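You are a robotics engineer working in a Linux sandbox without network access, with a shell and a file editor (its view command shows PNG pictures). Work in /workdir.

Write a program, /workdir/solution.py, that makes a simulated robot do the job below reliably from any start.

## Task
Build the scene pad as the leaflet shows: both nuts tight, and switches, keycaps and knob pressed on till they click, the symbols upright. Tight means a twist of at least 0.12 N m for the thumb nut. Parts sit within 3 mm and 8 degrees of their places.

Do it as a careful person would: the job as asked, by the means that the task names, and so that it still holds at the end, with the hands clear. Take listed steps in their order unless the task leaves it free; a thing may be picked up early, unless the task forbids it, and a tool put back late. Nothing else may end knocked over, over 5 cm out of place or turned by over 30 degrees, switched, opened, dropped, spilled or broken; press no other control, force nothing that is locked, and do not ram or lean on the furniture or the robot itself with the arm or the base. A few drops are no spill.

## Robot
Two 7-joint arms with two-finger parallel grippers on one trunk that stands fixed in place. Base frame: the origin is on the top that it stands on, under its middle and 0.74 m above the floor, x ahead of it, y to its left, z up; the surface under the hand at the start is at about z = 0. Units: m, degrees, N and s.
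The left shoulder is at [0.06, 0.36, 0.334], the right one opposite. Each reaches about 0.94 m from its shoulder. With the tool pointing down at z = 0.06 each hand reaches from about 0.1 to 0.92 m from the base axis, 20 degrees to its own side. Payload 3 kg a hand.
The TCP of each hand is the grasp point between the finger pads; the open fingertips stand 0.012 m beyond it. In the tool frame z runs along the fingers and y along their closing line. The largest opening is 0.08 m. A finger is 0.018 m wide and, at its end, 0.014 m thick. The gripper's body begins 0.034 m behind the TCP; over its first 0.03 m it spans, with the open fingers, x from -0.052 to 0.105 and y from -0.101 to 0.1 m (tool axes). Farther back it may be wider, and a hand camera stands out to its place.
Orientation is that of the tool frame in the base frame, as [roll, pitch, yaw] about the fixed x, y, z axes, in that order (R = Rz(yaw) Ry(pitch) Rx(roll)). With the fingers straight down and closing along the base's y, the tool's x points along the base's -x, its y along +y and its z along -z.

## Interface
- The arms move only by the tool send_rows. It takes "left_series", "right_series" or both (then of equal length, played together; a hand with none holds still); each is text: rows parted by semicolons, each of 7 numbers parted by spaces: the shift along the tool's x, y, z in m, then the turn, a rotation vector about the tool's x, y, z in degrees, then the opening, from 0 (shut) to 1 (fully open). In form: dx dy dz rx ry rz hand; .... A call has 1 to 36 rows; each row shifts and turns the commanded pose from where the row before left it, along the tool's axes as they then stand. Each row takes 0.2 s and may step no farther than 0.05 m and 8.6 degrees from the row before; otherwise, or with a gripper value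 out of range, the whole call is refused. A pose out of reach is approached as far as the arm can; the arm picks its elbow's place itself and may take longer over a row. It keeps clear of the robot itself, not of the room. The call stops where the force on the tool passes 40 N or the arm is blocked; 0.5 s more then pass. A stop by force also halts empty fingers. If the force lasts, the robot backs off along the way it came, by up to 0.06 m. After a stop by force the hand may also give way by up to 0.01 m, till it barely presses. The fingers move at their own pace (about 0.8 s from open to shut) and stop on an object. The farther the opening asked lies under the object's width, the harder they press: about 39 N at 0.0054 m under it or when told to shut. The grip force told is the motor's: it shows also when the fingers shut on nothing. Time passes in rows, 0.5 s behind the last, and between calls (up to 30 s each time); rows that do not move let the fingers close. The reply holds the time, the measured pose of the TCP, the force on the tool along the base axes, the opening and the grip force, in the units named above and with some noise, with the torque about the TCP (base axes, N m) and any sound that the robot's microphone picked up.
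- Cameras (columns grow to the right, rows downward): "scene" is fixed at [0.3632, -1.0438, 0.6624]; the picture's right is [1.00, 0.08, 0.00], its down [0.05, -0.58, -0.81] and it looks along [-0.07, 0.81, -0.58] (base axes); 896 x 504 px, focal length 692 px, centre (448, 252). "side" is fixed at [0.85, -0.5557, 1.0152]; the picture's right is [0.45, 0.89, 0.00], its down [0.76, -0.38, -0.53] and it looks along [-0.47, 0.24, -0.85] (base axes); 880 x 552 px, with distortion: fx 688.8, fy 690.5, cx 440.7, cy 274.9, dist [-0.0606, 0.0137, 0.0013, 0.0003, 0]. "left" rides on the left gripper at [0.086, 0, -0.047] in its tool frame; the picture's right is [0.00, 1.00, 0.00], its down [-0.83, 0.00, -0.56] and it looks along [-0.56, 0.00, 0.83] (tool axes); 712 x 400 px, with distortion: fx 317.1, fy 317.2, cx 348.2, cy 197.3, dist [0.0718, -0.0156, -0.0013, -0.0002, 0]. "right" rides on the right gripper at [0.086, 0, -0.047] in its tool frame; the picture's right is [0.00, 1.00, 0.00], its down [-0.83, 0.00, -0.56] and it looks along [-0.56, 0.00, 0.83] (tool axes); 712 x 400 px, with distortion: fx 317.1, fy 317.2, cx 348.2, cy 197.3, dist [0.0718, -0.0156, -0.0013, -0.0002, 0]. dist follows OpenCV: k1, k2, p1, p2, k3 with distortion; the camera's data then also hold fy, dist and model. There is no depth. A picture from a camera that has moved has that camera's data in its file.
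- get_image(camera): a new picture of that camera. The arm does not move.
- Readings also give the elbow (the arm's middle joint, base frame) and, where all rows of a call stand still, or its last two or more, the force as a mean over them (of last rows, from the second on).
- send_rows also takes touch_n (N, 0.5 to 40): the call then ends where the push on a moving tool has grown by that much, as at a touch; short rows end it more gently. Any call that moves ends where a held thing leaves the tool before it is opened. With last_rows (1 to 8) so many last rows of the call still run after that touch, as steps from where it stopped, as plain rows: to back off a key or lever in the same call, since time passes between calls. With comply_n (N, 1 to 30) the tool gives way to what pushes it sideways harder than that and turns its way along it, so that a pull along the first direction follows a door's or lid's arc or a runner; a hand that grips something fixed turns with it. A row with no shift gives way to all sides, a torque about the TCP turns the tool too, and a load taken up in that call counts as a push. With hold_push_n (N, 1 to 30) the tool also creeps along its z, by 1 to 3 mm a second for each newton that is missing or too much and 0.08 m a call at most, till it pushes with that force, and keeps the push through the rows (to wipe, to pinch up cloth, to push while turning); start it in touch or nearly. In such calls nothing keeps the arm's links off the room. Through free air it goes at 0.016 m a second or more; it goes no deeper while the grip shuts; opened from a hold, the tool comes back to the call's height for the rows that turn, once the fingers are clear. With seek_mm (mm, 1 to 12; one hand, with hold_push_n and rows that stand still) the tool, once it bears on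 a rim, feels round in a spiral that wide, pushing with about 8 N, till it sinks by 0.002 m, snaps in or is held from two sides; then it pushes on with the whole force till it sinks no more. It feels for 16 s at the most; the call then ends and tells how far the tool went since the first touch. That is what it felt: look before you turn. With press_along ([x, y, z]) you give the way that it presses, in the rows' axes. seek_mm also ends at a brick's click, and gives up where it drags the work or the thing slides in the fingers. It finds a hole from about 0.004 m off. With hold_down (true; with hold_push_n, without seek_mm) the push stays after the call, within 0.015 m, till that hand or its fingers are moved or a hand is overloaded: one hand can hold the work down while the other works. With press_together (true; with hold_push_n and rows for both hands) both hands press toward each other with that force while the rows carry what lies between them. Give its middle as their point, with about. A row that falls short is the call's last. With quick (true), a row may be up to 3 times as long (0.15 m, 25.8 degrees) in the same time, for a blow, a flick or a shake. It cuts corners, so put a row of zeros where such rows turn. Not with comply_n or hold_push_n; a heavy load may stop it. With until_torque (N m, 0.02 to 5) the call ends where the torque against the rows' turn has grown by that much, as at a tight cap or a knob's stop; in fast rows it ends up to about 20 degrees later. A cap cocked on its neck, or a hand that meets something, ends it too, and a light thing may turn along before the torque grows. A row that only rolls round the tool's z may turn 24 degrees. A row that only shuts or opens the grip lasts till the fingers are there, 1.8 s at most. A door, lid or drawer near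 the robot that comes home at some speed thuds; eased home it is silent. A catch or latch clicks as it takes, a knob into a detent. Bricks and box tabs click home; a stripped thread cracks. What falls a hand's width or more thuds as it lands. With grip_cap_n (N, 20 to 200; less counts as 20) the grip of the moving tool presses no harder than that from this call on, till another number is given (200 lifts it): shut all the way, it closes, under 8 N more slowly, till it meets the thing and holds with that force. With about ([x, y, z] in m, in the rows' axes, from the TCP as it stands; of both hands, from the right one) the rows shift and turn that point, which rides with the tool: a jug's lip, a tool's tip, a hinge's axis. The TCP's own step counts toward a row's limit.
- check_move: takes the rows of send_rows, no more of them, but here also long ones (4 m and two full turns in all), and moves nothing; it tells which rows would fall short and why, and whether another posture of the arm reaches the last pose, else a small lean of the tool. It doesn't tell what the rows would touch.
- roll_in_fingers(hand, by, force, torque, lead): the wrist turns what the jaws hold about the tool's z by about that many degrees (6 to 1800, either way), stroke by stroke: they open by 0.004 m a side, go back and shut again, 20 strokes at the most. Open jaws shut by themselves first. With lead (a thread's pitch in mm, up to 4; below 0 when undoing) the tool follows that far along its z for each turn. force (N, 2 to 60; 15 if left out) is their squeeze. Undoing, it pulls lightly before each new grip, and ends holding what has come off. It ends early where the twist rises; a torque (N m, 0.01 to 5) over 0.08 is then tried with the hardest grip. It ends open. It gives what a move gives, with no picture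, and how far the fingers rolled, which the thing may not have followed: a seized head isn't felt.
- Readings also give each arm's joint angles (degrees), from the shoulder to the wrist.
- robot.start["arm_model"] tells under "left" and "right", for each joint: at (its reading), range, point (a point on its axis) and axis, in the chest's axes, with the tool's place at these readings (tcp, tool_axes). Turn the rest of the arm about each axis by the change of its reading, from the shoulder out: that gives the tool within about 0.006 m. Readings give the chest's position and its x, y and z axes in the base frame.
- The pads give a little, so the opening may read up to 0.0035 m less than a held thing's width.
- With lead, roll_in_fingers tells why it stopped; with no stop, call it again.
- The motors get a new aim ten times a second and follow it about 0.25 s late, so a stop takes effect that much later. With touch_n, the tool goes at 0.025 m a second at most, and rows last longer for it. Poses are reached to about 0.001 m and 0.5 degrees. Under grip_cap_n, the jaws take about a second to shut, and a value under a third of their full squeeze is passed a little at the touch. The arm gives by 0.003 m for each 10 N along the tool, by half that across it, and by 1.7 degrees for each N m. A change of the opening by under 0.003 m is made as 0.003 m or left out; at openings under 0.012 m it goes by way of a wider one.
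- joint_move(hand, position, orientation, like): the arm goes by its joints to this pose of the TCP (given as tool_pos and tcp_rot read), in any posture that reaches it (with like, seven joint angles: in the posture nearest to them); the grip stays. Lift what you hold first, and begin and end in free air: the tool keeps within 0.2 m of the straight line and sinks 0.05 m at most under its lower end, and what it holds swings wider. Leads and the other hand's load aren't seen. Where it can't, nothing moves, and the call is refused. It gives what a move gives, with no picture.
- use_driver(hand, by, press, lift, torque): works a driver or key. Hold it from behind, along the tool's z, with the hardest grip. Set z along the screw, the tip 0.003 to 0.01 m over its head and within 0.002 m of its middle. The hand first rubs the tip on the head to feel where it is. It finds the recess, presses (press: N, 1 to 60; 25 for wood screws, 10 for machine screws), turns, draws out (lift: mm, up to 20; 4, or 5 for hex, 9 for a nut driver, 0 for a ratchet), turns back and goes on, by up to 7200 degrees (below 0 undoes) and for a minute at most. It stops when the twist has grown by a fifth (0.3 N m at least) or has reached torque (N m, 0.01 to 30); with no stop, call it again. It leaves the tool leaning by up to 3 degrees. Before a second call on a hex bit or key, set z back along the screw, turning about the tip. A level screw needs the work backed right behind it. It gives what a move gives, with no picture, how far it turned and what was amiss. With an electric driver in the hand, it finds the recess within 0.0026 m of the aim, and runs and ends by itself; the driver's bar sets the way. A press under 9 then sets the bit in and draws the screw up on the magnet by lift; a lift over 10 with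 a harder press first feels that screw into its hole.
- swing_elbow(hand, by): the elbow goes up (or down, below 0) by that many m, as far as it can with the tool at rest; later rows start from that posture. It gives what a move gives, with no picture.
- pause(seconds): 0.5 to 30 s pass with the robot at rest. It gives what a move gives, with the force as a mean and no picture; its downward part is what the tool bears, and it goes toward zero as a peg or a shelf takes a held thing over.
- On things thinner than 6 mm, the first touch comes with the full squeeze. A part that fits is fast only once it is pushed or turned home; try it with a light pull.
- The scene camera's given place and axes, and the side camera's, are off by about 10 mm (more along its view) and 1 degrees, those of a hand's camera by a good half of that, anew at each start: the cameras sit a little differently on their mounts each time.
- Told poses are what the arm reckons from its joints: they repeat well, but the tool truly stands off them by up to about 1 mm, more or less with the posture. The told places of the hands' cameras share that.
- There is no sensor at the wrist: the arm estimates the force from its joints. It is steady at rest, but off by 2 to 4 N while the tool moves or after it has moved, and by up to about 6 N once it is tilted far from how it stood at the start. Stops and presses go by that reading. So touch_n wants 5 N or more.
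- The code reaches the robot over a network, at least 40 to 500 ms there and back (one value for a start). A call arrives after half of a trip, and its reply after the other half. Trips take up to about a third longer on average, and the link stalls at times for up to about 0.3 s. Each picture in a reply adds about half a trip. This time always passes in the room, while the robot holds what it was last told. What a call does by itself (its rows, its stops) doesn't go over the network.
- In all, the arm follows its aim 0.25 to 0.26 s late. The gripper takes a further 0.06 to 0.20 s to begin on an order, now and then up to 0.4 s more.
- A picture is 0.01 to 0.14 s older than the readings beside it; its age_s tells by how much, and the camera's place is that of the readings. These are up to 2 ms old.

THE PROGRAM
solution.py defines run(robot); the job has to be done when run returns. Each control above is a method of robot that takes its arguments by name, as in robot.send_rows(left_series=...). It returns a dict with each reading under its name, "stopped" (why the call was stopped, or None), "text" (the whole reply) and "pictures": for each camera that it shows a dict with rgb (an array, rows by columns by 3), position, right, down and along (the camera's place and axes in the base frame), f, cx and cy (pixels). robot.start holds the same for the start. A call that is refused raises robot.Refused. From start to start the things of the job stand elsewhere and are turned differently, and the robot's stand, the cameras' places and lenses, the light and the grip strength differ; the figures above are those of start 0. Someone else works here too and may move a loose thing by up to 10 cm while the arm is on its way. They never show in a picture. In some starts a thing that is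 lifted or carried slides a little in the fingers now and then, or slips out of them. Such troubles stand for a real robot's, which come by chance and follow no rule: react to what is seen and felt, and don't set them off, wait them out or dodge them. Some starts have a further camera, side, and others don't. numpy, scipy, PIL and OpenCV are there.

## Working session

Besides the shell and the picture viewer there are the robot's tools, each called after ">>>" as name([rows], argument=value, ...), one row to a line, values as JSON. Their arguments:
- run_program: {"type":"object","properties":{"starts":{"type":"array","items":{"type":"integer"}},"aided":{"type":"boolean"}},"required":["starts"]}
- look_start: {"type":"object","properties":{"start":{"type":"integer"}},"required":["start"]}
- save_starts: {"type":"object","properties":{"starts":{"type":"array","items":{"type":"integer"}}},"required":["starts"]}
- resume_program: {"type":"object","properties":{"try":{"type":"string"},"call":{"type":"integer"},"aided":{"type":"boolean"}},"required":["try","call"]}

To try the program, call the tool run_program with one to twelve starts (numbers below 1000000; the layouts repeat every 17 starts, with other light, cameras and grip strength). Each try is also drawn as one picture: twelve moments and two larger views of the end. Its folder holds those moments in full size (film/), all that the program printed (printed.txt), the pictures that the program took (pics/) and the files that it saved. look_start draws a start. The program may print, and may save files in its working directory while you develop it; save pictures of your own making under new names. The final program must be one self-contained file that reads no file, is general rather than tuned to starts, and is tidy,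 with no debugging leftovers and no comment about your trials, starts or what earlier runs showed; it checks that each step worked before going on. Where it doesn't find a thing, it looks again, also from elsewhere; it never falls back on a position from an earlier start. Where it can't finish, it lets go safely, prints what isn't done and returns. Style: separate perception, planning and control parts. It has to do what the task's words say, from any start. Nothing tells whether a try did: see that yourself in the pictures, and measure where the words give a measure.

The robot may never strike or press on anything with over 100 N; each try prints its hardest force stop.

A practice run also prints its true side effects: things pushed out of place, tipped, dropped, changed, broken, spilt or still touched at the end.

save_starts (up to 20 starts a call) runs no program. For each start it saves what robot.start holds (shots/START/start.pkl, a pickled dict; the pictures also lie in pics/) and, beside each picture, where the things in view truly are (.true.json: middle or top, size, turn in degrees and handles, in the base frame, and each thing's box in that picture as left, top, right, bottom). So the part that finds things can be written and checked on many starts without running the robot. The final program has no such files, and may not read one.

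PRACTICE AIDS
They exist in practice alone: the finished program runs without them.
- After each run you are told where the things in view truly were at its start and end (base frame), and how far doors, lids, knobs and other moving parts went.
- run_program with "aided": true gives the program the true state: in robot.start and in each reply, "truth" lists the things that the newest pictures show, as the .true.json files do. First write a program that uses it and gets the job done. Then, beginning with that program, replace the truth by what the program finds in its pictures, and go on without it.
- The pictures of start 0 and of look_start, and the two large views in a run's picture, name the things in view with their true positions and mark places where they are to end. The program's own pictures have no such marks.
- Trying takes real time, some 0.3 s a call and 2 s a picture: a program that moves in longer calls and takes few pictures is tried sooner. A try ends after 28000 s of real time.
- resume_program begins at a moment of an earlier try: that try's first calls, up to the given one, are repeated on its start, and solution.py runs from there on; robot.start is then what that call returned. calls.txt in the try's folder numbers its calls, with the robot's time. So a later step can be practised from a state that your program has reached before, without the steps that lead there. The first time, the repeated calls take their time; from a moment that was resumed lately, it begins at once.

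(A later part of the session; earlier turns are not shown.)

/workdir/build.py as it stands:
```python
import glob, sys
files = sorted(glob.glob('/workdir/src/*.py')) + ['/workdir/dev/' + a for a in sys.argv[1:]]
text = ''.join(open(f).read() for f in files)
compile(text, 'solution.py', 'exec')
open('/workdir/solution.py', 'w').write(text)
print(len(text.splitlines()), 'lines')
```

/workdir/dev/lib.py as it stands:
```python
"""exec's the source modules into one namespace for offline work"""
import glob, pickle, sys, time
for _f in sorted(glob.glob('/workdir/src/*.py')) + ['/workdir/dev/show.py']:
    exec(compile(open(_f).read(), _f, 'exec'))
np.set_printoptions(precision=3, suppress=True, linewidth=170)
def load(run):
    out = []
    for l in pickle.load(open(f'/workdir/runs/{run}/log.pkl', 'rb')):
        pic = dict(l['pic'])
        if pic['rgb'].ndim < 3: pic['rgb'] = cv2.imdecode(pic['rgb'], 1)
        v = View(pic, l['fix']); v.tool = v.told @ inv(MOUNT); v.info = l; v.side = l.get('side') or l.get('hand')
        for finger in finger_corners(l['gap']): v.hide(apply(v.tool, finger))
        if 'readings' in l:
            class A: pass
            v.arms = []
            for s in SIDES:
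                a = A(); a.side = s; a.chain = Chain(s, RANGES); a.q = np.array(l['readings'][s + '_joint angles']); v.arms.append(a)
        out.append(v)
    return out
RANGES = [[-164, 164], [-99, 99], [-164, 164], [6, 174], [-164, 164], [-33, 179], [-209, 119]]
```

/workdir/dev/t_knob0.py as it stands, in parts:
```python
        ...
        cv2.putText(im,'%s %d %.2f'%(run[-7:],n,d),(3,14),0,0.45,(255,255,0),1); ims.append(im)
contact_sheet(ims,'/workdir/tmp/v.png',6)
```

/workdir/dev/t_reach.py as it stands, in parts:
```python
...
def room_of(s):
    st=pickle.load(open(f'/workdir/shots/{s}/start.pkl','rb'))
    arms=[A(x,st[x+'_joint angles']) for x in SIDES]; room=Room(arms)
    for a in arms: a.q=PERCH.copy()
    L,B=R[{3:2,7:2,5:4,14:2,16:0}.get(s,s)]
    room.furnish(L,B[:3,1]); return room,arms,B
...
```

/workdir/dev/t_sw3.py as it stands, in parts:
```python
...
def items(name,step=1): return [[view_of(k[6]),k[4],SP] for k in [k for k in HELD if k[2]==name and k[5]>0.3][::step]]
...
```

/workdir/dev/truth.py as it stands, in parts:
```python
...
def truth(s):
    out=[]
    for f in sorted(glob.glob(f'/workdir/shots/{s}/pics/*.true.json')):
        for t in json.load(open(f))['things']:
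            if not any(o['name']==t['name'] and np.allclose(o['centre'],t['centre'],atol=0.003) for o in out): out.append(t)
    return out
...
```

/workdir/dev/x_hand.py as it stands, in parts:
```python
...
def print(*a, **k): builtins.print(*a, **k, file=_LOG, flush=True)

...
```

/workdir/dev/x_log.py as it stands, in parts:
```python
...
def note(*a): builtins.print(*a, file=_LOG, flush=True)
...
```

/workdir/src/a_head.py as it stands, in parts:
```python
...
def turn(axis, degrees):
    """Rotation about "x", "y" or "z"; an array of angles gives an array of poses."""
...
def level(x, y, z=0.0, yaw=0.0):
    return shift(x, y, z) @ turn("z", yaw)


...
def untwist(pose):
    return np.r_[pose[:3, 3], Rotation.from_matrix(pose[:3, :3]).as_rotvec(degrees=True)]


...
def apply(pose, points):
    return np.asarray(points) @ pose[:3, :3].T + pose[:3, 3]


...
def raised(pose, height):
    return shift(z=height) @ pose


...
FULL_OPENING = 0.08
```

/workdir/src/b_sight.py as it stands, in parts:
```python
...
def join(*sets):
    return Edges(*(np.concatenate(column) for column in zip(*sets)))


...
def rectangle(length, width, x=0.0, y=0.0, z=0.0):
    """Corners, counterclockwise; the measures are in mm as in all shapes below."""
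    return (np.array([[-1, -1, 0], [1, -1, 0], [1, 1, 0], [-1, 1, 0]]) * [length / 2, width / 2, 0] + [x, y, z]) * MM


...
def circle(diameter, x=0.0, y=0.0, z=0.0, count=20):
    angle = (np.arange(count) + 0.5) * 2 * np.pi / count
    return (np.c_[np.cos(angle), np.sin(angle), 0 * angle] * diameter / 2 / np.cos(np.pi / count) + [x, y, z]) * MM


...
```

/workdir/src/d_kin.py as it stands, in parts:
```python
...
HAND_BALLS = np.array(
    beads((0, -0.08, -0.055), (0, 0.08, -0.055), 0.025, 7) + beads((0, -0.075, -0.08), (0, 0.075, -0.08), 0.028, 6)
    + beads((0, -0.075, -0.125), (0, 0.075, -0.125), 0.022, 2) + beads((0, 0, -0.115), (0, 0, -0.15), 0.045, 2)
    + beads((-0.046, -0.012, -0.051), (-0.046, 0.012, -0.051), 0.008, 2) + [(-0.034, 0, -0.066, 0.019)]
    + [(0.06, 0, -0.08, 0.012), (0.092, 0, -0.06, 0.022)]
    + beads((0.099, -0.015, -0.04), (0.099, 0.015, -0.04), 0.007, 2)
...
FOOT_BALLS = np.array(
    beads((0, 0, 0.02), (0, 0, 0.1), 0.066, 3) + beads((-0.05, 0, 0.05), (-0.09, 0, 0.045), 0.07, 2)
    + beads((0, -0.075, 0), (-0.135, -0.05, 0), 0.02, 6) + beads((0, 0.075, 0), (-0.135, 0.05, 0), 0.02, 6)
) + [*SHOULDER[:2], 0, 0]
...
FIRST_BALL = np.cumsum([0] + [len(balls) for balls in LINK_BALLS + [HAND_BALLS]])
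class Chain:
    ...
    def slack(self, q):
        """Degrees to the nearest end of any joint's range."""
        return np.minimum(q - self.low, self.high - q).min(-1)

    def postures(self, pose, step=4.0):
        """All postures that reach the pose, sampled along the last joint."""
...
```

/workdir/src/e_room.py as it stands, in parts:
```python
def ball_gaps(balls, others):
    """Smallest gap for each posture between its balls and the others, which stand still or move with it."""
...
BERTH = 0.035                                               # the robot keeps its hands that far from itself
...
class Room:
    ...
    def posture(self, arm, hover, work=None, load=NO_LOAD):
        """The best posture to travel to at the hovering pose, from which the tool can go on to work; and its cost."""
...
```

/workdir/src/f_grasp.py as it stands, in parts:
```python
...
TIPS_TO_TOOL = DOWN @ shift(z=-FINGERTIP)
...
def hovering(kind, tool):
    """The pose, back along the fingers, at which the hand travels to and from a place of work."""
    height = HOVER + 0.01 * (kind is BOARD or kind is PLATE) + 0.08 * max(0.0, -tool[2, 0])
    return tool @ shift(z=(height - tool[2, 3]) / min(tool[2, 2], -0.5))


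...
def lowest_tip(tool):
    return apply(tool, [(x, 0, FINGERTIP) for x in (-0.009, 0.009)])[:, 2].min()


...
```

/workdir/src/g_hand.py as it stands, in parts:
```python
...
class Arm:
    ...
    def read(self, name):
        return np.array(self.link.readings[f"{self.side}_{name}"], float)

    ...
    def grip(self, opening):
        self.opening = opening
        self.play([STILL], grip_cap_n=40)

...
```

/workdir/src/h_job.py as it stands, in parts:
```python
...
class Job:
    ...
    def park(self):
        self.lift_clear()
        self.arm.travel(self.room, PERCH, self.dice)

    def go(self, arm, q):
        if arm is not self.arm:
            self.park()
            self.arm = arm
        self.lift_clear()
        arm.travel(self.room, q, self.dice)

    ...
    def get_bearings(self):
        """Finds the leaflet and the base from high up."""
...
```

```bash
cd /workdir; grep -h "LIM" runs/02[4-7]*/log.txt | cut -c1-330; cat dev/truth.py; python - <<'E'
exec(open('/workdir/dev/truth.py').read().split('if __name__')[0])
import numpy as np
for s in range(17):
    out=[]
    for t in truth(s):
        c=np.array(t['centre'][:2])
        for f in ((0.06,.36),(0.06,-.36)):
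            d=c-f
            if np.linalg.norm(d)<0.16: out.append('%s(%d,%d) r%d b%d yaw%d'%(t['name'],*c*1e3,np.linalg.norm(d)*1e3,np.degrees(np.arctan2(d[1]*-np.sign(f[1]),d[0])),t['yaw']))
        if np.linalg.norm(c)<0.14: out.append('%s(%d,%d) MAST r%d'%(t['name'],*c*1e3,np.linalg.norm(c)*1e3))
    print(s,len(truth(s)),'; '.join(out))
E
```

```text
LIM left 90 [ 85.  18.  -5. 141. -56.  -6.  48.] t-25 d0 r0: 123 | t-25 d12 r0: 125 | t-25 d-12 r0: 126 | t-25 d25 r0: 128 | t-25 d-25 r0: 128 | t-19 d0 r0: 130 | t-12 d0 r0: 140 | t0 d0 r0: 152 | t-25 d25 r12: 137 | t-25 d25 r-12: 124 | t-25 d-25 r12: 120 | t-25 d-25 r-12: 134
LIM left 60 [ 75.  20.   7. 132.  57.  16. -92.] t-25 d0 r0: 125 | t-25 d12 r0: 127 | t-25 d-12 r0: 128 | t-25 d25 r0: 130 | t-25 d-25 r0: 130 | t-19 d0 r0: 132 | t-12 d0 r0: 142 | t0 d0 r0: 154 | t-25 d25 r12: 136 | t-25 d25 r-12: 123 | t-25 d-25 r12: 123 | t-25 d-25 r-12: 136
LIM left 25 [  63.   35.    8.  102.   30.   44. -108.] t-25 d0 r0: 125 | t-25 d12 r0: 128 | t-25 d-12 r0: 127 | t-25 d25 r0: 129 | t-25 d-25 r0: 129 | t-19 d0 r0: 132 | t-12 d0 r0: 141 | t0 d0 r0: 154 | t-25 d25 r12: 136 | t-25 d25 r-12: 122 | t-25 d-25 r12: 123 | t-25 d-25 r-12: 134
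LIM left 0 [  49.   63.   35.   62.   -8.   70. -107.] t-25 d0 r0: 123 | t-25 d12 r0: 126 | t-25 d-12 r0: 124 | t-25 d25 r0: 127 | t-25 d-25 r0: 137ched | t-19 d0 r0: 129 | t-12 d0 r0: 139 | t0 d0 r0: 152 | t-25 d25 r12: 134 | t-25 d25 r-12: 120 | t-25 d-25 r12: 121 | t-25 d-25 r-12: 137ched
import json,glob,numpy as np
def truth(s):
    out=[]
    for f in sorted(glob.glob(f'/workdir/shots/{s}/pics/*.true.json')):
        for t in json.load(open(f))['things']:
            if not any(o['name']==t['name'] and np.allclose(o['centre'],t['centre'],atol=0.003) for o in out): out.append(t)
    return out
if __name__=='__main__':
    for s in range(17):
        T=truth(s)
        print(s,' | '.join('%s %.3f %.3f z%.0f %d t%d'%(t['name'].split()[-1],*t['centre'][:2],t['centre'][2]*1e3,t['yaw'],t['tilt']) for t in T if t['name'] in('scene pad base','scene pad board','switch plate','leaflet','parts rest')), len(T))
0 16 
1 16 key switch(112,59) MAST r126; minus keycap(198,303) r149 b22 yaw-107; volume knob(63,52) MAST r81
2 16 key switch(55,-121) MAST r132; record keycap(153,-262) r135 b46 yaw172
3 16 thumb nut(75,-45) MAST r87; key switch(185,-381) r126 b-9 yaw-132
4 16 thumb nut(193,-426) r148 b-26 yaw-6
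5 16 key switch(199,-380) r140 b-8 yaw108; play keycap(108,-483) r132 b-68 yaw-44
6 16 key switch(94,-468) r113 b-72 yaw42; key switch(203,-414) r152 b-20 yaw-42; plus keycap(186,-295) r141 b27 yaw105
7 16 pause keycap(128,-251) r128 b58 yaw-96
8 16 key switch(117,13) MAST r117; key switch(120,63) MAST r135; key switch(72,78) MAST r106; play keycap(-31,104) MAST r108
9 16 key switch(57,-205) r155 b91 yaw-146; key switch(131,-264) r119 b53 yaw-165; record keycap(114,-41) MAST r121; plus keycap(87,-82) MAST r119
10 16 key switch(131,-271) r113 b51 yaw-152; key switch(48,73) MAST r87; play keycap(117,54) MAST r128; stop keycap(131,-22) MAST r132
11 16 
12 16 scene pad board(66,212) r148 b87 yaw-153; thumb nut(204,-306) r153 b20 yaw109; key switch(83,-83) MAST r117; key switch(123,-62) MAST r137; key switch(65,52) MAST r83
13 16 
14 16 key switch(75,-211) r149 b84 yaw-1; stop keycap(114,-255) r118 b62 yaw84
15 16 thumb nut(60,235) r125 b90 yaw98; key switch(82,100) MAST r129; play keycap(20,111) MAST r112; minus keycap(97,7) MAST r97
16 16 thumb nut(94,-215) r148 b76 yaw-49; record keycap(144,-265) r126 b48 yaw-50; stop keycap(203,-349) r143 b4 yaw10
```

```bash
cd /workdir; cat > tmp/a.py <<'E'
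exec(open('/workdir/dev/t_reach.py').read().split("if __name__=='__main__':\n  for")[0])
room,arms,B=room_of(6); arm=arms[1]; c=np.array((0.06,-0.36))
def terms(arm,q):
    balls = arm.chain.balls(q); middles, radii, heights = balls[..., :3], balls[..., 3], balls[..., 2] - balls[..., 3]
    _, shoulder, _, elbow, forearm, wrist, hand, held = FIRST_BALL
    return dict(foot=ball_gaps(balls[:, forearm:], arm.chain.foot),l1=ball_gaps(balls[:, forearm + 2:], balls[:, :shoulder]),l2=ball_gaps(balls[:, wrist:], balls[:, shoulder:elbow - 2]),self=ball_gaps(balls[:, hand:], balls[:, elbow:wrist - 2]),h=heights[:, shoulder:hand].min(1),fence=((room.fence[:, 3] - middles @ room.fence[:, :3].T).min(2) - radii).min(1))
for b in (-70,0,50):
  for t,r in ((-25,.124),(-19,.131),(0,.155),(40,.14),(52,.13)):
    u=np.array([np.cos(np.radians(b)),np.sin(np.radians(b))])
    T=level(*(c+r*u),0,b+(0 if t>0 else 180))@turn('y',t)@TIPS_TO_TOOL; T=raised(T,0.0007-lowest_tip(T))
    Q=arm.chain.postures(T)
    print(b,t,len(Q))
    if not len(Q): continue
    d=terms(arm,Q); s=np.min([d['foot'],d['l1'],d['l2']+0.01,d['self']+.035],0)+1e-4*np.minimum(10,arm.chain.slack(Q))
    for i in np.argsort(-s)[:2]: print('    ',Q[i].round(),'slack %.0f'%arm.chain.slack(Q[i]),{k:round(v[i]*1e3) for k,v in d.items()})
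E
python tmp/a.py
```

```text
-70 -25 48
     [-87.  34.  24. 153. 151. -23.  35.] slack 10 {'foot': 29, 'l1': 62, 'l2': 139, 'self': 81, 'h': 103, 'fence': 474}
     [ -54.   34.  -22.  153. -153.  -23.  -33.] slack 10 {'foot': 29, 'l1': 62, 'l2': 149, 'self': 81, 'h': 124, 'fence': 442}
-70 -19 62
     [-84.  30.  23. 157. 149. -17.  39.] slack 15 {'foot': 35, 'l1': 61, 'l2': 123, 'self': 85, 'h': 122, 'fence': 475}
     [ 137.  -32.  141.  161. -127.  -20.  -65.] slack 13 {'foot': 35, 'l1': 61, 'l2': 109, 'self': 83, 'h': 137, 'fence': 433}
-70 0 43
     [-49.  18.  -6. 166. 156.   5.  39.] slack 8 {'foot': 36, 'l1': 46, 'l2': 71, 'self': 97, 'h': 144, 'fence': 457}
     [ -92.   18.    7.  166. -155.    5.  -41.] slack 8 {'foot': 36, 'l1': 54, 'l2': 61, 'self': 97, 'h': 144, 'fence': 513}
-70 40 45
     [ 21.  50. -61. 164.  64.  67. -45.] slack 10 {'foot': 27, 'l1': 40, 'l2': 163, 'self': 90, 'h': 106, 'fence': 315}
     [ 27.  62. -63. 163.  71.  78. -49.] slack 11 {'foot': 27, 'l1': 40, 'l2': 163, 'self': 83, 'h': 106, 'fence': 306}
-70 52 46
     [-122.   29.   39.  161.  -30.   55.   23.] slack 13 {'foot': 39, 'l1': 51, 'l2': 143, 'self': 111, 'h': 78, 'fence': 492}
     [-141.   42.   51.  159.  -45.   64.   35.] slack 15 {'foot': 39, 'l1': 51, 'l2': 140, 'self': 111, 'h': 78, 'fence': 492}
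0 -25 44
     [  16.   34.  -22.  153. -153.  -23.  -33.] slack 10 {'foot': 37, 'l1': 62, 'l2': 149, 'self': 81, 'h': 124, 'fence': 300}
     [-17.  34.  24. 153. 151. -23.  35.] slack 10 {'foot': 37, 'l1': 62, 'l2': 139, 'self': 81, 'h': 103, 'fence': 293}
0 -19 54
     [-13.  29.  20. 156. 152. -17.  35.] slack 12 {'foot': 36, 'l1': 61, 'l2': 124, 'self': 85, 'h': 123, 'fence': 303}
     [  21.   31.  -31.  159. -137.  -18.  -53.] slack 15 {'foot': 36, 'l1': 61, 'l2': 129, 'self': 84, 'h': 137, 'fence': 322}
0 0 47
     [ 21.  18.  -6. 166. 156.   5.  39.] slack 8 {'foot': 36, 'l1': 46, 'l2': 71, 'self': 97, 'h': 144, 'fence': 343}
     [ -22.   18.    7.  166. -155.    5.  -41.] slack 8 {'foot': 36, 'l1': 54, 'l2': 61, 'self': 97, 'h': 144, 'fence': 372}
0 40 52
     [ 97.  62. -63. 163.  71.  78. -49.] slack 11 {'foot': 27, 'l1': 40, 'l2': 163, 'self': 83, 'h': 106, 'fence': 317}
     [-83. -62. 117. 163.  71.  78. -49.] slack 11 {'foot': 27, 'l1': 40, 'l2': 110, 'self': 83, 'h': 106, 'fence': 317}
0 52 54
     [ 32.  24. -24. 162.  17.  50. -13.] slack 12 {'foot': 40, 'l1': 51, 'l2': 167, 'self': 111, 'h': 78, 'fence': 290}
     [ 13.  21. -10. 163.   7.  49.  -5.] slack 11 {'foot': 40, 'l1': 51, 'l2': 167, 'self': 110, 'h': 78, 'fence': 290}
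50 -25 46
     [  66.   34.  -22.  153. -153.  -23.  -33.] slack 10 {'foot': 37, 'l1': 62, 'l2': 149, 'self': 81, 'h': 124, 'fence': 372}
     [ 33.  34.  24. 153. 151. -23.  35.] slack 10 {'foot': 37, 'l1': 62, 'l2': 139, 'self': 81, 'h': 103, 'fence': 385}
50 -19 60
     [  64.   30.  -22.  157. -151.  -17.  -37.] slack 13 {'foot': 36, 'l1': 61, 'l2': 129, 'self': 85, 'h': 137, 'fence': 384}
     [  72.   31.  -34.  160. -134.  -19.  -57.] slack 14 {'foot': 36, 'l1': 61, 'l2': 129, 'self': 84, 'h': 137, 'fence': 403}
50 0 41
     [ 71.  18.  -6. 166. 156.   5.  39.] slack 8 {'foot': 36, 'l1': 46, 'l2': 71, 'self': 97, 'h': 144, 'fence': 436}
     [  28.   18.    7.  166. -155.    5.  -41.] slack 8 {'foot': 36, 'l1': 54, 'l2': 61, 'self': 97, 'h': 144, 'fence': 402}
50 40 48
     [-23. -80. 116. 162.  79.  96. -53.] slack 12 {'foot': 27, 'l1': 40, 'l2': 115, 'self': 70, 'h': 106, 'fence': 426}
     [-52.  69.  64. 163. -75.  86.  51.] slack 11 {'foot': 27, 'l1': 40, 'l2': 112, 'self': 107, 'h': 106, 'fence': 318}
50 52 49
     [ 73.  22. -17. 162.  12.  49.  -9.] slack 12 {'foot': 40, 'l1': 51, 'l2': 167, 'self': 111, 'h': 78, 'fence': 409}
     [ 82.  24. -24. 162.  17.  50. -13.] slack 12 {'foot': 40, 'l1': 51, 'l2': 167, 'self': 111, 'h': 78, 'fence': 409}
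```

```bash
cd /workdir; cat > dev/y5.py <<'E'

def _run(robot):
    import re
    job = Job(robot); job.get_bearings(); room = job.room; room.clutter = None; out = []
    dice = np.random.default_rng(int(abs(robot.start['left_tool_pos'][0]) * 1e4))
    t0 = time.time()
    for arm in room.arms:
      groups = 0
      for _ in range(200):
        way = dice.choice([-1, 1]); c = np.array((0.06, 0.36 * way)); foot = FOOT_BALLS * (1, -way, 1, 1)
        b = dice.uniform(-115, 115); t = dice.choice([-25, -25, -25, -18, -8, 5, 25, 42, 50])
        def at(r, b, t, d=0, h=0, roll=0):
            u = np.array([np.cos(np.radians(b)), np.sin(np.radians(b))])
            T = level(*(c + r * u), 0, b + (0 if t > 10 else 180) + d) @ turn('x', roll) @ turn('y', t) @ TIPS_TO_TOOL
            return raised(T, 0.0007 - lowest_tip(T) + h)
        def limit(*a):
            for r in np.arange(0.24, 0.09, -0.001):
                T = at(r, *a); body = np.c_[apply(T, HAND_BALLS[:, :3]), HAND_BALLS[:, 3]][None]
                if ball_gaps(body, foot)[0] < BERTH: return r
            return r
        T = at(limit(b, t) + 0.02, b, t); room.clutter = None; q, cost = room.posture(arm, hovering(None, T), T)
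        if q is None: continue
        try: job.go(arm, q)
        except Setback as e: note('  SETBACK', arm.side, b, e); continue
        for k in range(14):
            if k % 7 == 0: arm.grip(0.08 if k else 0.03)
            a = (b + dice.uniform(-15, 15), np.clip(t + dice.uniform(-4, 4), -26, 53), dice.uniform(-50, 50), dice.choice([0, 0, 0.018, dice.uniform(0, 0.06)]), 0)
            r0 = limit(*a) + 0.014
            poses = [arm.aim, hovering(None, at(r0 + 0.02, *a))] + [at(r0 - 0.001 * k, *a) for k in range(34)]
            rows = "; ".join(" ".join(f"{v:.6f}" for v in (*untwist(inv(p) @ n), arm.opening / FULL_OPENING)) for p, n in zip(poses, poses[1:]))
            reply = robot.check_move(**{arm.side + '_series': rows}); text = reply['text']
            if not out: note(list(reply), text)
            m = re.search(r'\(row (\d+): ([^;]*)', text)
            r = r0 - 0.001 * (int(m[1]) - 2.5) if m else r0 - 0.033
            out.append(dict(side=arm.side, way=way, a=a, r=r, model=r0 - 0.0135, tool=at(r, *a), q=arm.q, why=m and m[2], row=m and int(m[1]), gap=arm.opening, text=text))
            note('LIM', arm.side, way, np.round(a, 3), arm.opening, '%.1f model %.1f' % (r * 1e3, r0 * 1e3 - 13.5), m and (m[1], m[2]), '%.0f' % (time.time() - t0))
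        groups += 1
        pickle.dump(out, open('probe.pkl', 'wb'))
        if groups == 10: break
    job.park()
E
python build.py show.py x_log.py y5.py
```

```text
2149 lines
```

>>> run_program(starts=[0,1,3,9,12,15])

```text
start 0: the program ran to its end; ended at 319 s after 438 calls; force stops 0; side effects: none; picture: runs/033_start0/film.png
truly, at the start (base frame, m): scene pad board middle [0.399, -0.084, 0.012], turned -39.0 degrees; switch plate middle [0.204, 0.007, 0.015], turned -23.0 degrees; thumb nut middle [0.428, -0.256, 0.006], turned 136.0 degrees; thumb nut middle [0.505, -0.188, 0.006], turned 92.0 degrees; key switch middle [0.317, -0.329, 0.008], turned -54.0 degrees; key switch middle [0.395, -0.42, 0.008], turned 49.0 degrees; key switch middle [0.464, -0.313, 0.008], turned 138.0 degrees; key switch middle [0.433, -0.211, 0.008], turned -68.0 degrees; key switch middle [0.258, -0.416, 0.008], turned 111.0 degrees; key switch middle [0.223, -0.282, 0.008], turned 42.0 degrees; record keycap middle [0.217, -0.465, 0.005], turned -7.0 degrees; play keycap middle [0.55, -0.365, 0.005], turned 21.0 degrees; pause keycap middle [0.492, -0.407, 0.005], turned -6.0 degrees; stop keycap middle [0.399, -0.285, 0.005], turned 77.0 degrees; plus keycap middle [0.347, -0.402, 0.005], turned 143.0 degrees; minus keycap middle [0.555, -0.211, 0.005], turned 10.0 degrees
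truly, at the end (base frame, m): scene pad board middle [0.399, -0.084, 0.012], turned -39.0 degrees; switch plate middle [0.204, 0.007, 0.015], turned -23.0 degrees; thumb nut middle [0.428, -0.256, 0.006], turned 136.0 degrees; thumb nut middle [0.505, -0.188, 0.006], turned 92.0 degrees; key switch middle [0.317, -0.329, 0.008], turned -54.0 degrees; key switch middle [0.395, -0.42, 0.008], turned 49.0 degrees; key switch middle [0.464, -0.313, 0.008], turned 138.0 degrees; key switch middle [0.433, -0.211, 0.008], turned -68.0 degrees; key switch middle [0.258, -0.416, 0.008], turned 111.0 degrees; key switch middle [0.223, -0.282, 0.008], turned 42.0 degrees; record keycap middle [0.217, -0.465, 0.005], turned -7.0 degrees; play keycap middle [0.55, -0.365, 0.005], turned 21.0 degrees; pause keycap middle [0.492, -0.407, 0.005], turned -6.0 degrees; stop keycap middle [0.399, -0.285, 0.005], turned 77.0 degrees; plus keycap middle [0.347, -0.402, 0.005], turned 143.0 degrees; minus keycap middle [0.555, -0.211, 0.005], turned 10.0 degrees

start 1: the program ran to its end; ended at 219 s after 367 calls; force stops 0; side effects: none; picture: runs/033_start1/film.png
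truly, at the start (base frame, m): scene pad board middle [0.281, 0.378, 0.012], turned 52.0 degrees; switch plate middle [0.5, 0.301, 0.015], turned -134.0 degrees; thumb nut middle [0.325, 0.075, 0.006], turned -156.0 degrees; thumb nut middle [0.174, 0.118, 0.006], turned 171.0 degrees; key switch middle [0.375, 0.085, 0.008], turned 2.0 degrees; key switch middle [0.269, -0.013, 0.008], turned 82.0 degrees; key switch middle [0.112, 0.059, 0.008], turned -19.0 degrees; key switch middle [0.201, 0.23, 0.008], turned -178.0 degrees; record keycap middle [0.385, 0.286, 0.005], turned -98.0 degrees; play keycap middle [0.172, -0.02, 0.005], turned -25.0 degrees; pause keycap middle [0.144, -0.055, 0.005], turned -37.0 degrees; stop keycap middle [0.209, -0.055, 0.005], turned 101.0 degrees; plus keycap middle [0.398, 0.187, 0.005], turned 166.0 degrees; minus keycap middle [0.198, 0.303, 0.005], turned -107.0 degrees; volume knob middle [0.063, 0.052, 0.008], turned -125.0 degrees; leaflet middle [0.583, 0.047, 0.133], turned -143.0 degrees
truly, at the end (base frame, m): scene pad board middle [0.281, 0.378, 0.012], turned 52.0 degrees; switch plate middle [0.5, 0.301, 0.015], turned -134.0 degrees; thumb nut middle [0.325, 0.075, 0.006], turned -156.0 degrees; thumb nut middle [0.174, 0.118, 0.006], turned 171.0 degrees; key switch middle [0.375, 0.085, 0.008], turned 2.0 degrees; key switch middle [0.269, -0.013, 0.008], turned 82.0 degrees; key switch middle [0.112, 0.059, 0.008], turned -19.0 degrees; key switch middle [0.374, -0.107, 0.008], turned -153.0 degrees; key switch middle [0.213, -0.16, 0.008], turned -15.0 degrees; key switch middle [0.201, 0.23, 0.008], turned -178.0 degrees; record keycap middle [0.385, 0.286, 0.005], turned -98.0 degrees; play keycap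 middle [0.172, -0.02, 0.005], turned -25.0 degrees; pause keycap middle [0.144, -0.055, 0.005], turned -37.0 degrees; stop keycap middle [0.209, -0.055, 0.005], turned 101.0 degrees; plus keycap middle [0.398, 0.187, 0.005], turned 166.0 degrees; minus keycap middle [0.198, 0.303, 0.005], turned -107.0 degrees

start 3: the program ran to its end; ended at 224 s after 371 calls; force stops 0; side effects: none; picture: runs/033_start3/film.png
truly, at the start (base frame, m): scene pad board middle [0.197, 0.06, 0.012], turned -17.0 degrees; switch plate middle [0.345, 0.14, 0.015], turned -101.0 degrees; thumb nut middle [0.247, -0.239, 0.006], turned 48.0 degrees; thumb nut middle [0.075, -0.045, 0.006], turned -155.0 degrees; key switch middle [0.317, -0.126, 0.008], turned 77.0 degrees; key switch middle [0.312, -0.197, 0.008], turned -67.0 degrees; key switch middle [0.404, -0.082, 0.008], turned 78.0 degrees; key switch middle [0.185, -0.381, 0.008], turned -132.0 degrees; key switch middle [0.113, -0.141, 0.008], turned -113.0 degrees; key switch middle [0.047, -0.145, 0.008], turned 69.0 degrees; record keycap middle [0.245, -0.475, 0.005], turned -40.0 degrees; play keycap middle [0.307, -0.019, 0.005], turned 54.0 degrees; pause keycap middle [0.092, -0.19, 0.005], turned 51.0 degrees; stop keycap middle [0.358, -0.013, 0.005], turned -138.0 degrees; plus keycap middle [0.373, -0.213, 0.005], turned 123.0 degrees; minus keycap middle [0.33, -0.33, 0.005], turned 24.0 degrees
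truly, at the end (base frame, m): scene pad board middle [0.197, 0.06, 0.012], turned -17.0 degrees; switch plate middle [0.345, 0.14, 0.015], turned -101.0 degrees; thumb nut middle [0.247, -0.239, 0.006], turned 48.0 degrees; thumb nut middle [0.075, -0.045, 0.006], turned -155.0 degrees; key switch middle [0.317, -0.126, 0.008], turned 77.0 degrees; key switch middle [0.312, -0.197, 0.008], turned -67.0 degrees; key switch middle [0.404, -0.082, 0.008], turned 78.0 degrees; key switch middle [0.185, -0.381, 0.008], turned -132.0 degrees; key switch middle [0.113, -0.141, 0.008], turned -113.0 degrees; key switch middle [0.047, -0.145, 0.008], turned 69.0 degrees; record keycap middle [0.245, -0.475, 0.005], turned -40.0 degrees; play keycap middle [0.307, -0.019, 0.005], turned 54.0 degrees; pause keycap middle [0.092, -0.19, 0.005], turned 51.0 degrees; stop keycap middle [0.358, -0.013, 0.005], turned -138.0 degrees; plus keycap middle [0.373, -0.213, 0.005], turned 123.0 degrees; minus keycap middle [0.33, -0.33, 0.005], turned 24.0 degrees

start 9: the program ran to its end; ended at 242 s after 380 calls; force stops 0; side effects: none; picture: runs/033_start9/film.png
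truly, at the start (base frame, m): scene pad board middle [0.07, 0.146, 0.012], turned 97.0 degrees; switch plate middle [0.363, 0.225, 0.015], turned -72.0 degrees; thumb nut middle [0.256, -0.164, 0.006], turned -44.0 degrees; thumb nut middle [0.165, -0.189, 0.006], turned -163.0 degrees; key switch middle [0.057, -0.205, 0.008], turned -146.0 degrees; key switch middle [0.371, -0.14, 0.008], turned 27.0 degrees; key switch middle [0.131, -0.264, 0.008], turned -165.0 degrees; key switch middle [0.373, -0.102, 0.008], turned -18.0 degrees; record keycap middle [0.114, -0.041, 0.005], turned -157.0 degrees; play keycap middle [0.399, -0.204, 0.005], turned -105.0 degrees; pause keycap middle [0.268, -0.24, 0.005], turned -145.0 degrees; stop keycap middle [0.143, -0.001, 0.005], turned 0.0 degrees; plus keycap middle [0.087, -0.082, 0.005], turned 142.0 degrees; volume knob middle [0.154, -0.074, 0.008], turned 25.0 degrees; leaflet middle [0.557, -0.018, 0.133], turned -83.0 degrees; parts rest middle [0.319, 0.211, 0.006], turned -72.0 degrees
truly, at the end (base frame, m): scene pad board middle [0.07, 0.146, 0.012], turned 97.0 degrees; switch plate middle [0.363, 0.225, 0.015], turned -72.0 degrees; thumb nut middle [0.256, -0.164, 0.006], turned -44.0 degrees; thumb nut middle [0.165, -0.189, 0.006], turned -163.0 degrees; key switch middle [0.057, -0.205, 0.008], turned -146.0 degrees; key switch middle [0.301, -0.175, 0.008], turned 133.0 degrees; key switch middle [0.371, -0.14, 0.008], turned 27.0 degrees; key switch middle [0.131, -0.264, 0.008], turned -165.0 degrees; key switch middle [0.373, -0.102, 0.008], turned -18.0 degrees; key switch middle [0.368, 0.063, 0.008], turned 97.0 degrees; record keycap middle [0.114, -0.041, 0.005], turned -157.0 degrees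; play keycap middle [0.399, -0.204, 0.005], turned -105.0 degrees; pause keycap middle [0.268, -0.24, 0.005], turned -145.0 degrees; stop keycap middle [0.143, -0.001, 0.005], turned 0.0 degrees; plus keycap middle [0.087, -0.082, 0.005], turned 142.0 degrees; minus keycap middle [0.251, -0.401, 0.005], turned 71.0 degrees

start 12: the program ran to its end; ended at 233 s after 377 calls; force stops 0; side effects: none; picture: runs/033_start12/film.png
truly, at the start (base frame, m): scene pad board middle [0.066, 0.212, 0.012], turned -153.0 degrees; switch plate middle [0.286, 0.228, 0.015], turned -88.0 degrees; thumb nut middle [0.259, -0.267, 0.006], turned 157.0 degrees; thumb nut middle [0.204, -0.306, 0.006], turned 109.0 degrees; key switch middle [0.083, -0.083, 0.008], turned 100.0 degrees; key switch middle [0.123, -0.062, 0.008], turned -73.0 degrees; key switch middle [0.065, 0.052, 0.008], turned 24.0 degrees; key switch middle [0.322, -0.198, 0.008], turned -61.0 degrees; key switch middle [0.253, -0.178, 0.008], turned -29.0 degrees; key switch middle [0.038, -0.199, 0.008], turned -11.0 degrees; record keycap middle [0.267, -0.224, 0.005], turned -87.0 degrees; play keycap middle [0.321, -0.041, 0.005], turned 93.0 degrees; pause keycap middle [0.247, -0.36, 0.005], turned -7.0 degrees; stop keycap middle [0.267, -0.131, 0.005], turned 14.0 degrees; plus keycap middle [0.361, -0.229, 0.005], turned 42.0 degrees; minus keycap middle [0.313, -0.321, 0.005], turned -115.0 degrees
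truly, at the end (base frame, m): scene pad board middle [0.066, 0.212, 0.012], turned -153.0 degrees; switch plate middle [0.286, 0.228, 0.015], turned -88.0 degrees; thumb nut middle [0.259, -0.267, 0.006], turned 157.0 degrees; thumb nut middle [0.204, -0.306, 0.006], turned 109.0 degrees; key switch middle [0.083, -0.083, 0.008], turned 100.0 degrees; key switch middle [0.123, -0.062, 0.008], turned -73.0 degrees; key switch middle [0.065, 0.052, 0.008], turned 24.0 degrees; key switch middle [0.322, -0.198, 0.008], turned -61.0 degrees; key switch middle [0.253, -0.178, 0.008], turned -29.0 degrees; key switch middle [0.038, -0.199, 0.008], turned -11.0 degrees; record keycap middle [0.267, -0.224, 0.005], turned -87.0 degrees; play keycap middle [0.321, -0.041, 0.005], turned 93.0 degrees; pause keycap middle [0.247, -0.36, 0.005], turned -7.0 degrees; stop keycap middle [0.267, -0.131, 0.005], turned 14.0 degrees; plus keycap middle [0.361, -0.229, 0.005], turned 42.0 degrees; minus keycap middle [0.313, -0.321, 0.005], turned -115.0 degrees

start 15: the program ran to its end; ended at 178 s after 364 calls; force stops 0; side effects: none; picture: runs/033_start15/film.png
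truly, at the start (base frame, m): scene pad board middle [0.316, 0.431, 0.017], turned -166.0 degrees; switch plate middle [0.458, 0.341, 0.015], turned -166.0 degrees; thumb nut middle [0.06, 0.235, 0.006], turned 98.0 degrees; thumb nut middle [0.129, 0.151, 0.006], turned -57.0 degrees; key switch middle [0.305, -0.093, 0.008], turned 131.0 degrees; key switch middle [0.082, 0.1, 0.008], turned -129.0 degrees; key switch middle [0.264, -0.118, 0.008], turned -96.0 degrees; key switch middle [0.18, 0.025, 0.008], turned -58.0 degrees; key switch middle [0.425, 0.193, 0.008], turned 131.0 degrees; key switch middle [0.224, 0.244, 0.008], turned 162.0 degrees; record keycap middle [0.146, -0.037, 0.005], turned 165.0 degrees; play keycap middle [0.02, 0.111, 0.005], turned 145.0 degrees; pause keycap middle [0.393, 0.125, 0.005], turned 86.0 degrees; stop keycap middle [0.231, 0.318, 0.005], turned -21.0 degrees; plus keycap middle [0.128, 0.081, 0.005], turned -15.0 degrees; minus keycap middle [0.097, 0.007, 0.005], turned -151.0 degrees
truly, at the end (base frame, m): scene pad board middle [0.316, 0.431, 0.017], turned -166.0 degrees; switch plate middle [0.458, 0.341, 0.015], turned -166.0 degrees; thumb nut middle [0.06, 0.235, 0.006], turned 98.0 degrees; thumb nut middle [0.129, 0.151, 0.006], turned -57.0 degrees; key switch middle [0.305, -0.093, 0.008], turned 131.0 degrees; key switch middle [0.082, 0.1, 0.008], turned -129.0 degrees; key switch middle [0.248, -0.026, 0.008], turned -101.0 degrees; key switch middle [0.18, 0.025, 0.008], turned -58.0 degrees; key switch middle [0.425, 0.193, 0.008], turned 131.0 degrees; key switch middle [0.224, 0.244, 0.008], turned 162.0 degrees; record keycap middle [0.146, -0.037, 0.005], turned 165.0 degrees; play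 keycap middle [0.02, 0.111, 0.005], turned 145.0 degrees; pause keycap middle [0.393, 0.125, 0.005], turned 86.0 degrees; stop keycap middle [0.231, 0.318, 0.005], turned -21.0 degrees; plus keycap middle [0.128, 0.081, 0.005], turned -15.0 degrees; minus keycap middle [0.097, 0.007, 0.005], turned -151.0 degrees
```

```bash
cd /workdir; grep -m1 -A12 "text" runs/033_start0/log.txt | cut -c1-900; cat > dev/t_keep.py <<'E'
exec(open('/workdir/dev/lib.py').read())
P=[p for f in sorted(glob.glob('/workdir/runs/033_*/probe.pkl')) for p in pickle.load(open(f,'rb'))]
from collections import Counter
print(len(P),Counter((p['why'],p['row'] is not None and p['row']<=3) for p in P))
G=[p for p in P if p['why'] and 'body' in p['why'] and p['row']>3]
def own(p): return (p['side']=='left')==(p['way']==1)
if __name__=='__main__':
  for o in (0,1):
    for lo,hi in ((-30,-21),(-21,-12),(-12,10),(10,32),(32,46),(46,60)):
        row=[]
        for b0,b1 in ((0,30),(30,55),(55,75),(75,95),(95,140)):
            e=np.array([p['r']-p['model'] for p in G if own(p)==o and lo<=p['a'][1]<hi and b0<=abs(p['a'][0])<b1])*1e3
            n=sum(p['why'] is None for p in P if own(p)==o and lo<=p['a'][1]<hi and b0<=abs(p['a'][0])<b1)
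            row.append('%3d/%2d: %5.1f %5.1f %5.1f'%(len(e),n,*np.percentile(e,[5,50,95])) if len(e) else ' '*25)
        print('own' if o else 'far',lo,hi,' | '.join(row))
E
python dev/t_keep.py
```

```text
['stopped', 'text', 'left hand would fall short', 'pictures'] left hand would fall short: row 30, 31, 32, 33, 34, 35 (row 30: the arm would meet the robot's body; short by 0.004 m and 0.0 degrees; no clear posture reaches the last pose from here; it does with the tool turned by [-13.0, 2.0, 8.0] degrees about the base axes)
LIM left -1 [44.968 45.114 -0.219  0.     0.   ] 0.03 124.5 model 138.5 ('30', "the arm would meet the robot's body") 8
LIM left -1 [ 18.626  42.737 -10.79    0.      0.   ] 0.03 129.5 model 146.5 ('33', "the arm would meet the robot's body") 9
LIM left -1 [30.418 41.334 42.592  0.     0.   ] 0.03 131.5 model 145.5 ('30', "the arm would meet the robot's body") 10
LIM left -1 [ 24.174  38.321 -11.277   0.      0.   ] 0.03 138.5 model 154.5 ('32', "the arm would meet the robot's body") 11
LIM left -1 [ 41.973  43.317 -45.547   0.      0.   ] 0.03 128.5 model 142.5 ('30', "the arm would meet the robot's body") 12
LIM left -1 [ 24.148  38.295 -40.004   0.018   0.   ] 0.03 134.5 model 147.5 ('29', "the arm would meet the robot's body") 12
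LIM left -1 [41.783 39.126 25.446  0.014  0.   ] 0.03 138.5 model 151.5 ('29', "the arm would meet the robot's body") 13
   #12 22.5 l 1 rows {'grip_cap_n': 40} [260.1, -238.1, 85.0] [179.8, -42.1, -148.6] q [58, 37, 5, 107, 56, 49, 51]  F [0.5, -0.7, -1.7] Mz 0.01 gap 79.9 
LIM left -1 [23.133 38.526 27.984  0.018  0.   ] 0.08 138.5 model 150.5 ('28', "the arm would meet the robot's body") 15
LIM left -1 [40.221 43.463 21.407  0.018  0.   ] 0.08 130.5 model 142.5 ('28', "the arm would meet the robot's body") 16
LIM left -1 [45.47  45.99  28.966  0.     0.   ] 0.08 126.5 model 141.5 ('31', "the arm would meet the robot's body") 17
LIM left -1 [25.431 44.834 25.666  0.     0.   ] 0.08 125.5 model 143.5 ('34', "the arm would meet the robot's body") 17
1680 Counter({("the arm would meet the robot's body", False): 1392, (None, False): 132, ("the arm would meet the robot's body", True): 75, ('the arm is stretched', True): 19, ('joint 4 at its end (1 is at the shoulder)', False): 18, ('the arm would meet the other arm', False): 11, ('joint 6, 7 at its end (1 is at the shoulder)', True): 11, ('joint 4 at its end (1 is at the shoulder)', True): 6, ('joint 5 at its end (1 is at the shoulder)', True): 4, ('joint 3 at its end (1 is at the shoulder)', True): 3, ('joint 2, 4 at its end (1 is at the shoulder)', False): 3, ('joint 1, 4 at its end (1 is at the shoulder)', True): 2, ('joint 2, 7 at its end (1 is at the shoulder)', True): 1, ('joint 1, 4 at its end (1 is at the shoulder)', False): 1, ('joint 3, 4 at its end (1 is at the shoulder)', False): 1, ('joint 2, 4 at its end (1 is at the shoulder)', True): 1})
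far -30 -21 100/ 0: -10.0   0.0   3.0 | 143/ 0:  -3.0   2.0   5.9 | 115/ 0: -10.3   0.0   6.6 |  58/ 0: -15.0  -7.0   4.2 |  11/ 0: -18.5 -10.0   2.0
far -21 -12  19/ 0:  -6.5   0.0   2.0 |   8/ 0:  -1.0   2.0   2.7 |  18/ 0:  -2.2   1.0   2.0 |  15/ 0:  -9.2  -3.0   0.6 |   6/ 0:  -7.7  -6.0  -2.0
far -12 10  23/ 0:  -6.9  -3.0  -0.1 |  51/ 1:  -6.0  -1.0   8.5 |  61/ 0:  -2.0   1.0   8.0 |   2/ 1:  -5.6  -2.0   1.6 |                          
far 10 32  43/ 1: -14.0 -11.0  -6.1 |  44/ 1: -14.8 -10.0  -5.3 |  11/ 1: -13.5 -12.0  -9.5 |   6/ 1: -11.5  -9.0  -8.2 |                          
far 32 46  19/ 0: -18.0 -15.0  -7.1 |  54/ 1: -16.3 -13.0  -6.6 |  32/ 1: -18.0 -15.0 -12.0 |   9/ 0: -16.6 -16.0 -11.4 |                          
far 46 60   2/ 3:  -8.0  -7.5  -7.1 |  22/ 0: -15.0 -13.5   3.9 |  14/ 0: -16.0 -13.0   2.8 |                           |                          
own -30 -21                           |                           |                           |                           |                          
own -21 -12                           |                           |                           |                           |                          
own -12 10  37/ 1:  -6.4  -3.0   1.0 |  44/ 1: -11.0  -3.5   3.0 |  59/ 0: -13.1   1.0   4.0 |  31/ 0: -15.0  -3.0   1.5 |  36/ 2: -17.2  -5.0  -0.8
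own 10 32  33/ 1: -17.0 -13.0  -9.0 |  14/ 6: -19.0 -14.5  -7.0 |  18/ 8: -14.4 -11.0  -8.8 |  13/ 6: -15.8 -11.0  -7.0 |   6/14: -17.7 -15.0 -10.0
own 32 46  48/ 6: -19.0 -16.0  -9.7 |  35/19: -16.0 -14.0  -0.9 |  19/15: -17.2 -13.0  -8.3 |   7/ 0: -16.7 -14.0  -5.7 |                          
own 46 60  52/ 5: -18.4 -15.0   0.3 |  25/11: -18.8 -14.0   3.2 |  18/11: -16.1 -13.0   1.4 |   8/12: -15.3 -11.0   0.9 |   3/ 3: -17.7 -15.0 -15.0
```

```bash
cd /workdir; cat > tmp/a.py <<'E'
exec(open('/workdir/dev/t_keep.py').read().split("if __name__")[0])
W,H=1400,900
im=np.full((H,W,3),255,np.uint8)
def panel(x0,y0,w,h,xs,ys,cs,xr,yr,title):
    cv2.rectangle(im,(x0,y0),(x0+w,y0+h),(0,0,0)); cv2.putText(im,title,(x0+5,y0+14),0,0.45,(0,0,0))
    for y in range(yr[0],yr[1],10):
        v=int(y0+h-(y-yr[0])/(yr[1]-yr[0])*h); cv2.line(im,(x0,v),(x0+w,v),(220,220,220)); cv2.putText(im,str(y),(x0-28,v+4),0,0.38,(0,0,0))
    for x in range(-120,121,20):
        if xr[0]<=x<=xr[1]: u=int(x0+(x-xr[0])/(xr[1]-xr[0])*w); cv2.line(im,(u,y0),(u,y0+h),(220,220,220)); cv2.putText(im,str(x),(u-10,y0+h+12),0,0.38,(0,0,0))
    for x,y,c in zip(xs,ys,cs): cv2.circle(im,(int(x0+(x-xr[0])/(xr[1]-xr[0])*w),int(y0+h-(y-yr[0])/(yr[1]-yr[0])*h)),3,c,-1)
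def col(v): return tuple(int(c) for c in cv2.applyColorMap(np.uint8([[np.clip(v,0,1)*255]]),cv2.COLORMAP_JET)[0,0])
S=[p for p in G if abs(p['a'][0])<60]
panel(40,10,640,420,[p['a'][1] for p in S],[p['r']*1e3 for p in S],[col(abs(p['a'][2])/50) for p in S],(-30,56),(105,180),'r vs tilt, |b|<60, colour |d|')
S=[p for p in G if p['a'][1]<-22 and p['a'][3]<0.02]
panel(740,10,640,420,[p['a'][2] for p in S],[p['r']*1e3 for p in S],[col(abs(p['a'][0])/110) for p in S],(-52,52),(105,180),'tilt<-22: r vs d, colour |b|')
S=[p for p in G if p['a'][1]>46 and p['a'][3]<0.02]
panel(40,460,640,420,[p['a'][2] for p in S],[p['r']*1e3 for p in S],[col(abs(p['a'][0])/110) for p in S],(-52,52),(105,180),'tilt>46: r vs d, colour |b|')
panel(740,460,640,420,[p['a'][0] for p in S],[p['r']*1e3 for p in S],[col(p['gap']/0.09) for p in S],(-125,125),(105,180),'tilt>46: r vs b, colour gap')
cv2.imwrite('tmp/v.png',im)
E
python tmp/a.py
```

```text
1680 Counter({("the arm would meet the robot's body", False): 1392, (None, False): 132, ("the arm would meet the robot's body", True): 75, ('the arm is stretched', True): 19, ('joint 4 at its end (1 is at the shoulder)', False): 18, ('the arm would meet the other arm', False): 11, ('joint 6, 7 at its end (1 is at the shoulder)', True): 11, ('joint 4 at its end (1 is at the shoulder)', True): 6, ('joint 5 at its end (1 is at the shoulder)', True): 4, ('joint 3 at its end (1 is at the shoulder)', True): 3, ('joint 2, 4 at its end (1 is at the shoulder)', False): 3, ('joint 1, 4 at its end (1 is at the shoulder)', True): 2, ('joint 2, 7 at its end (1 is at the shoulder)', True): 1, ('joint 1, 4 at its end (1 is at the shoulder)', False): 1, ('joint 3, 4 at its end (1 is at the shoulder)', False): 1, ('joint 2, 4 at its end (1 is at the shoulder)', True):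 1})
```

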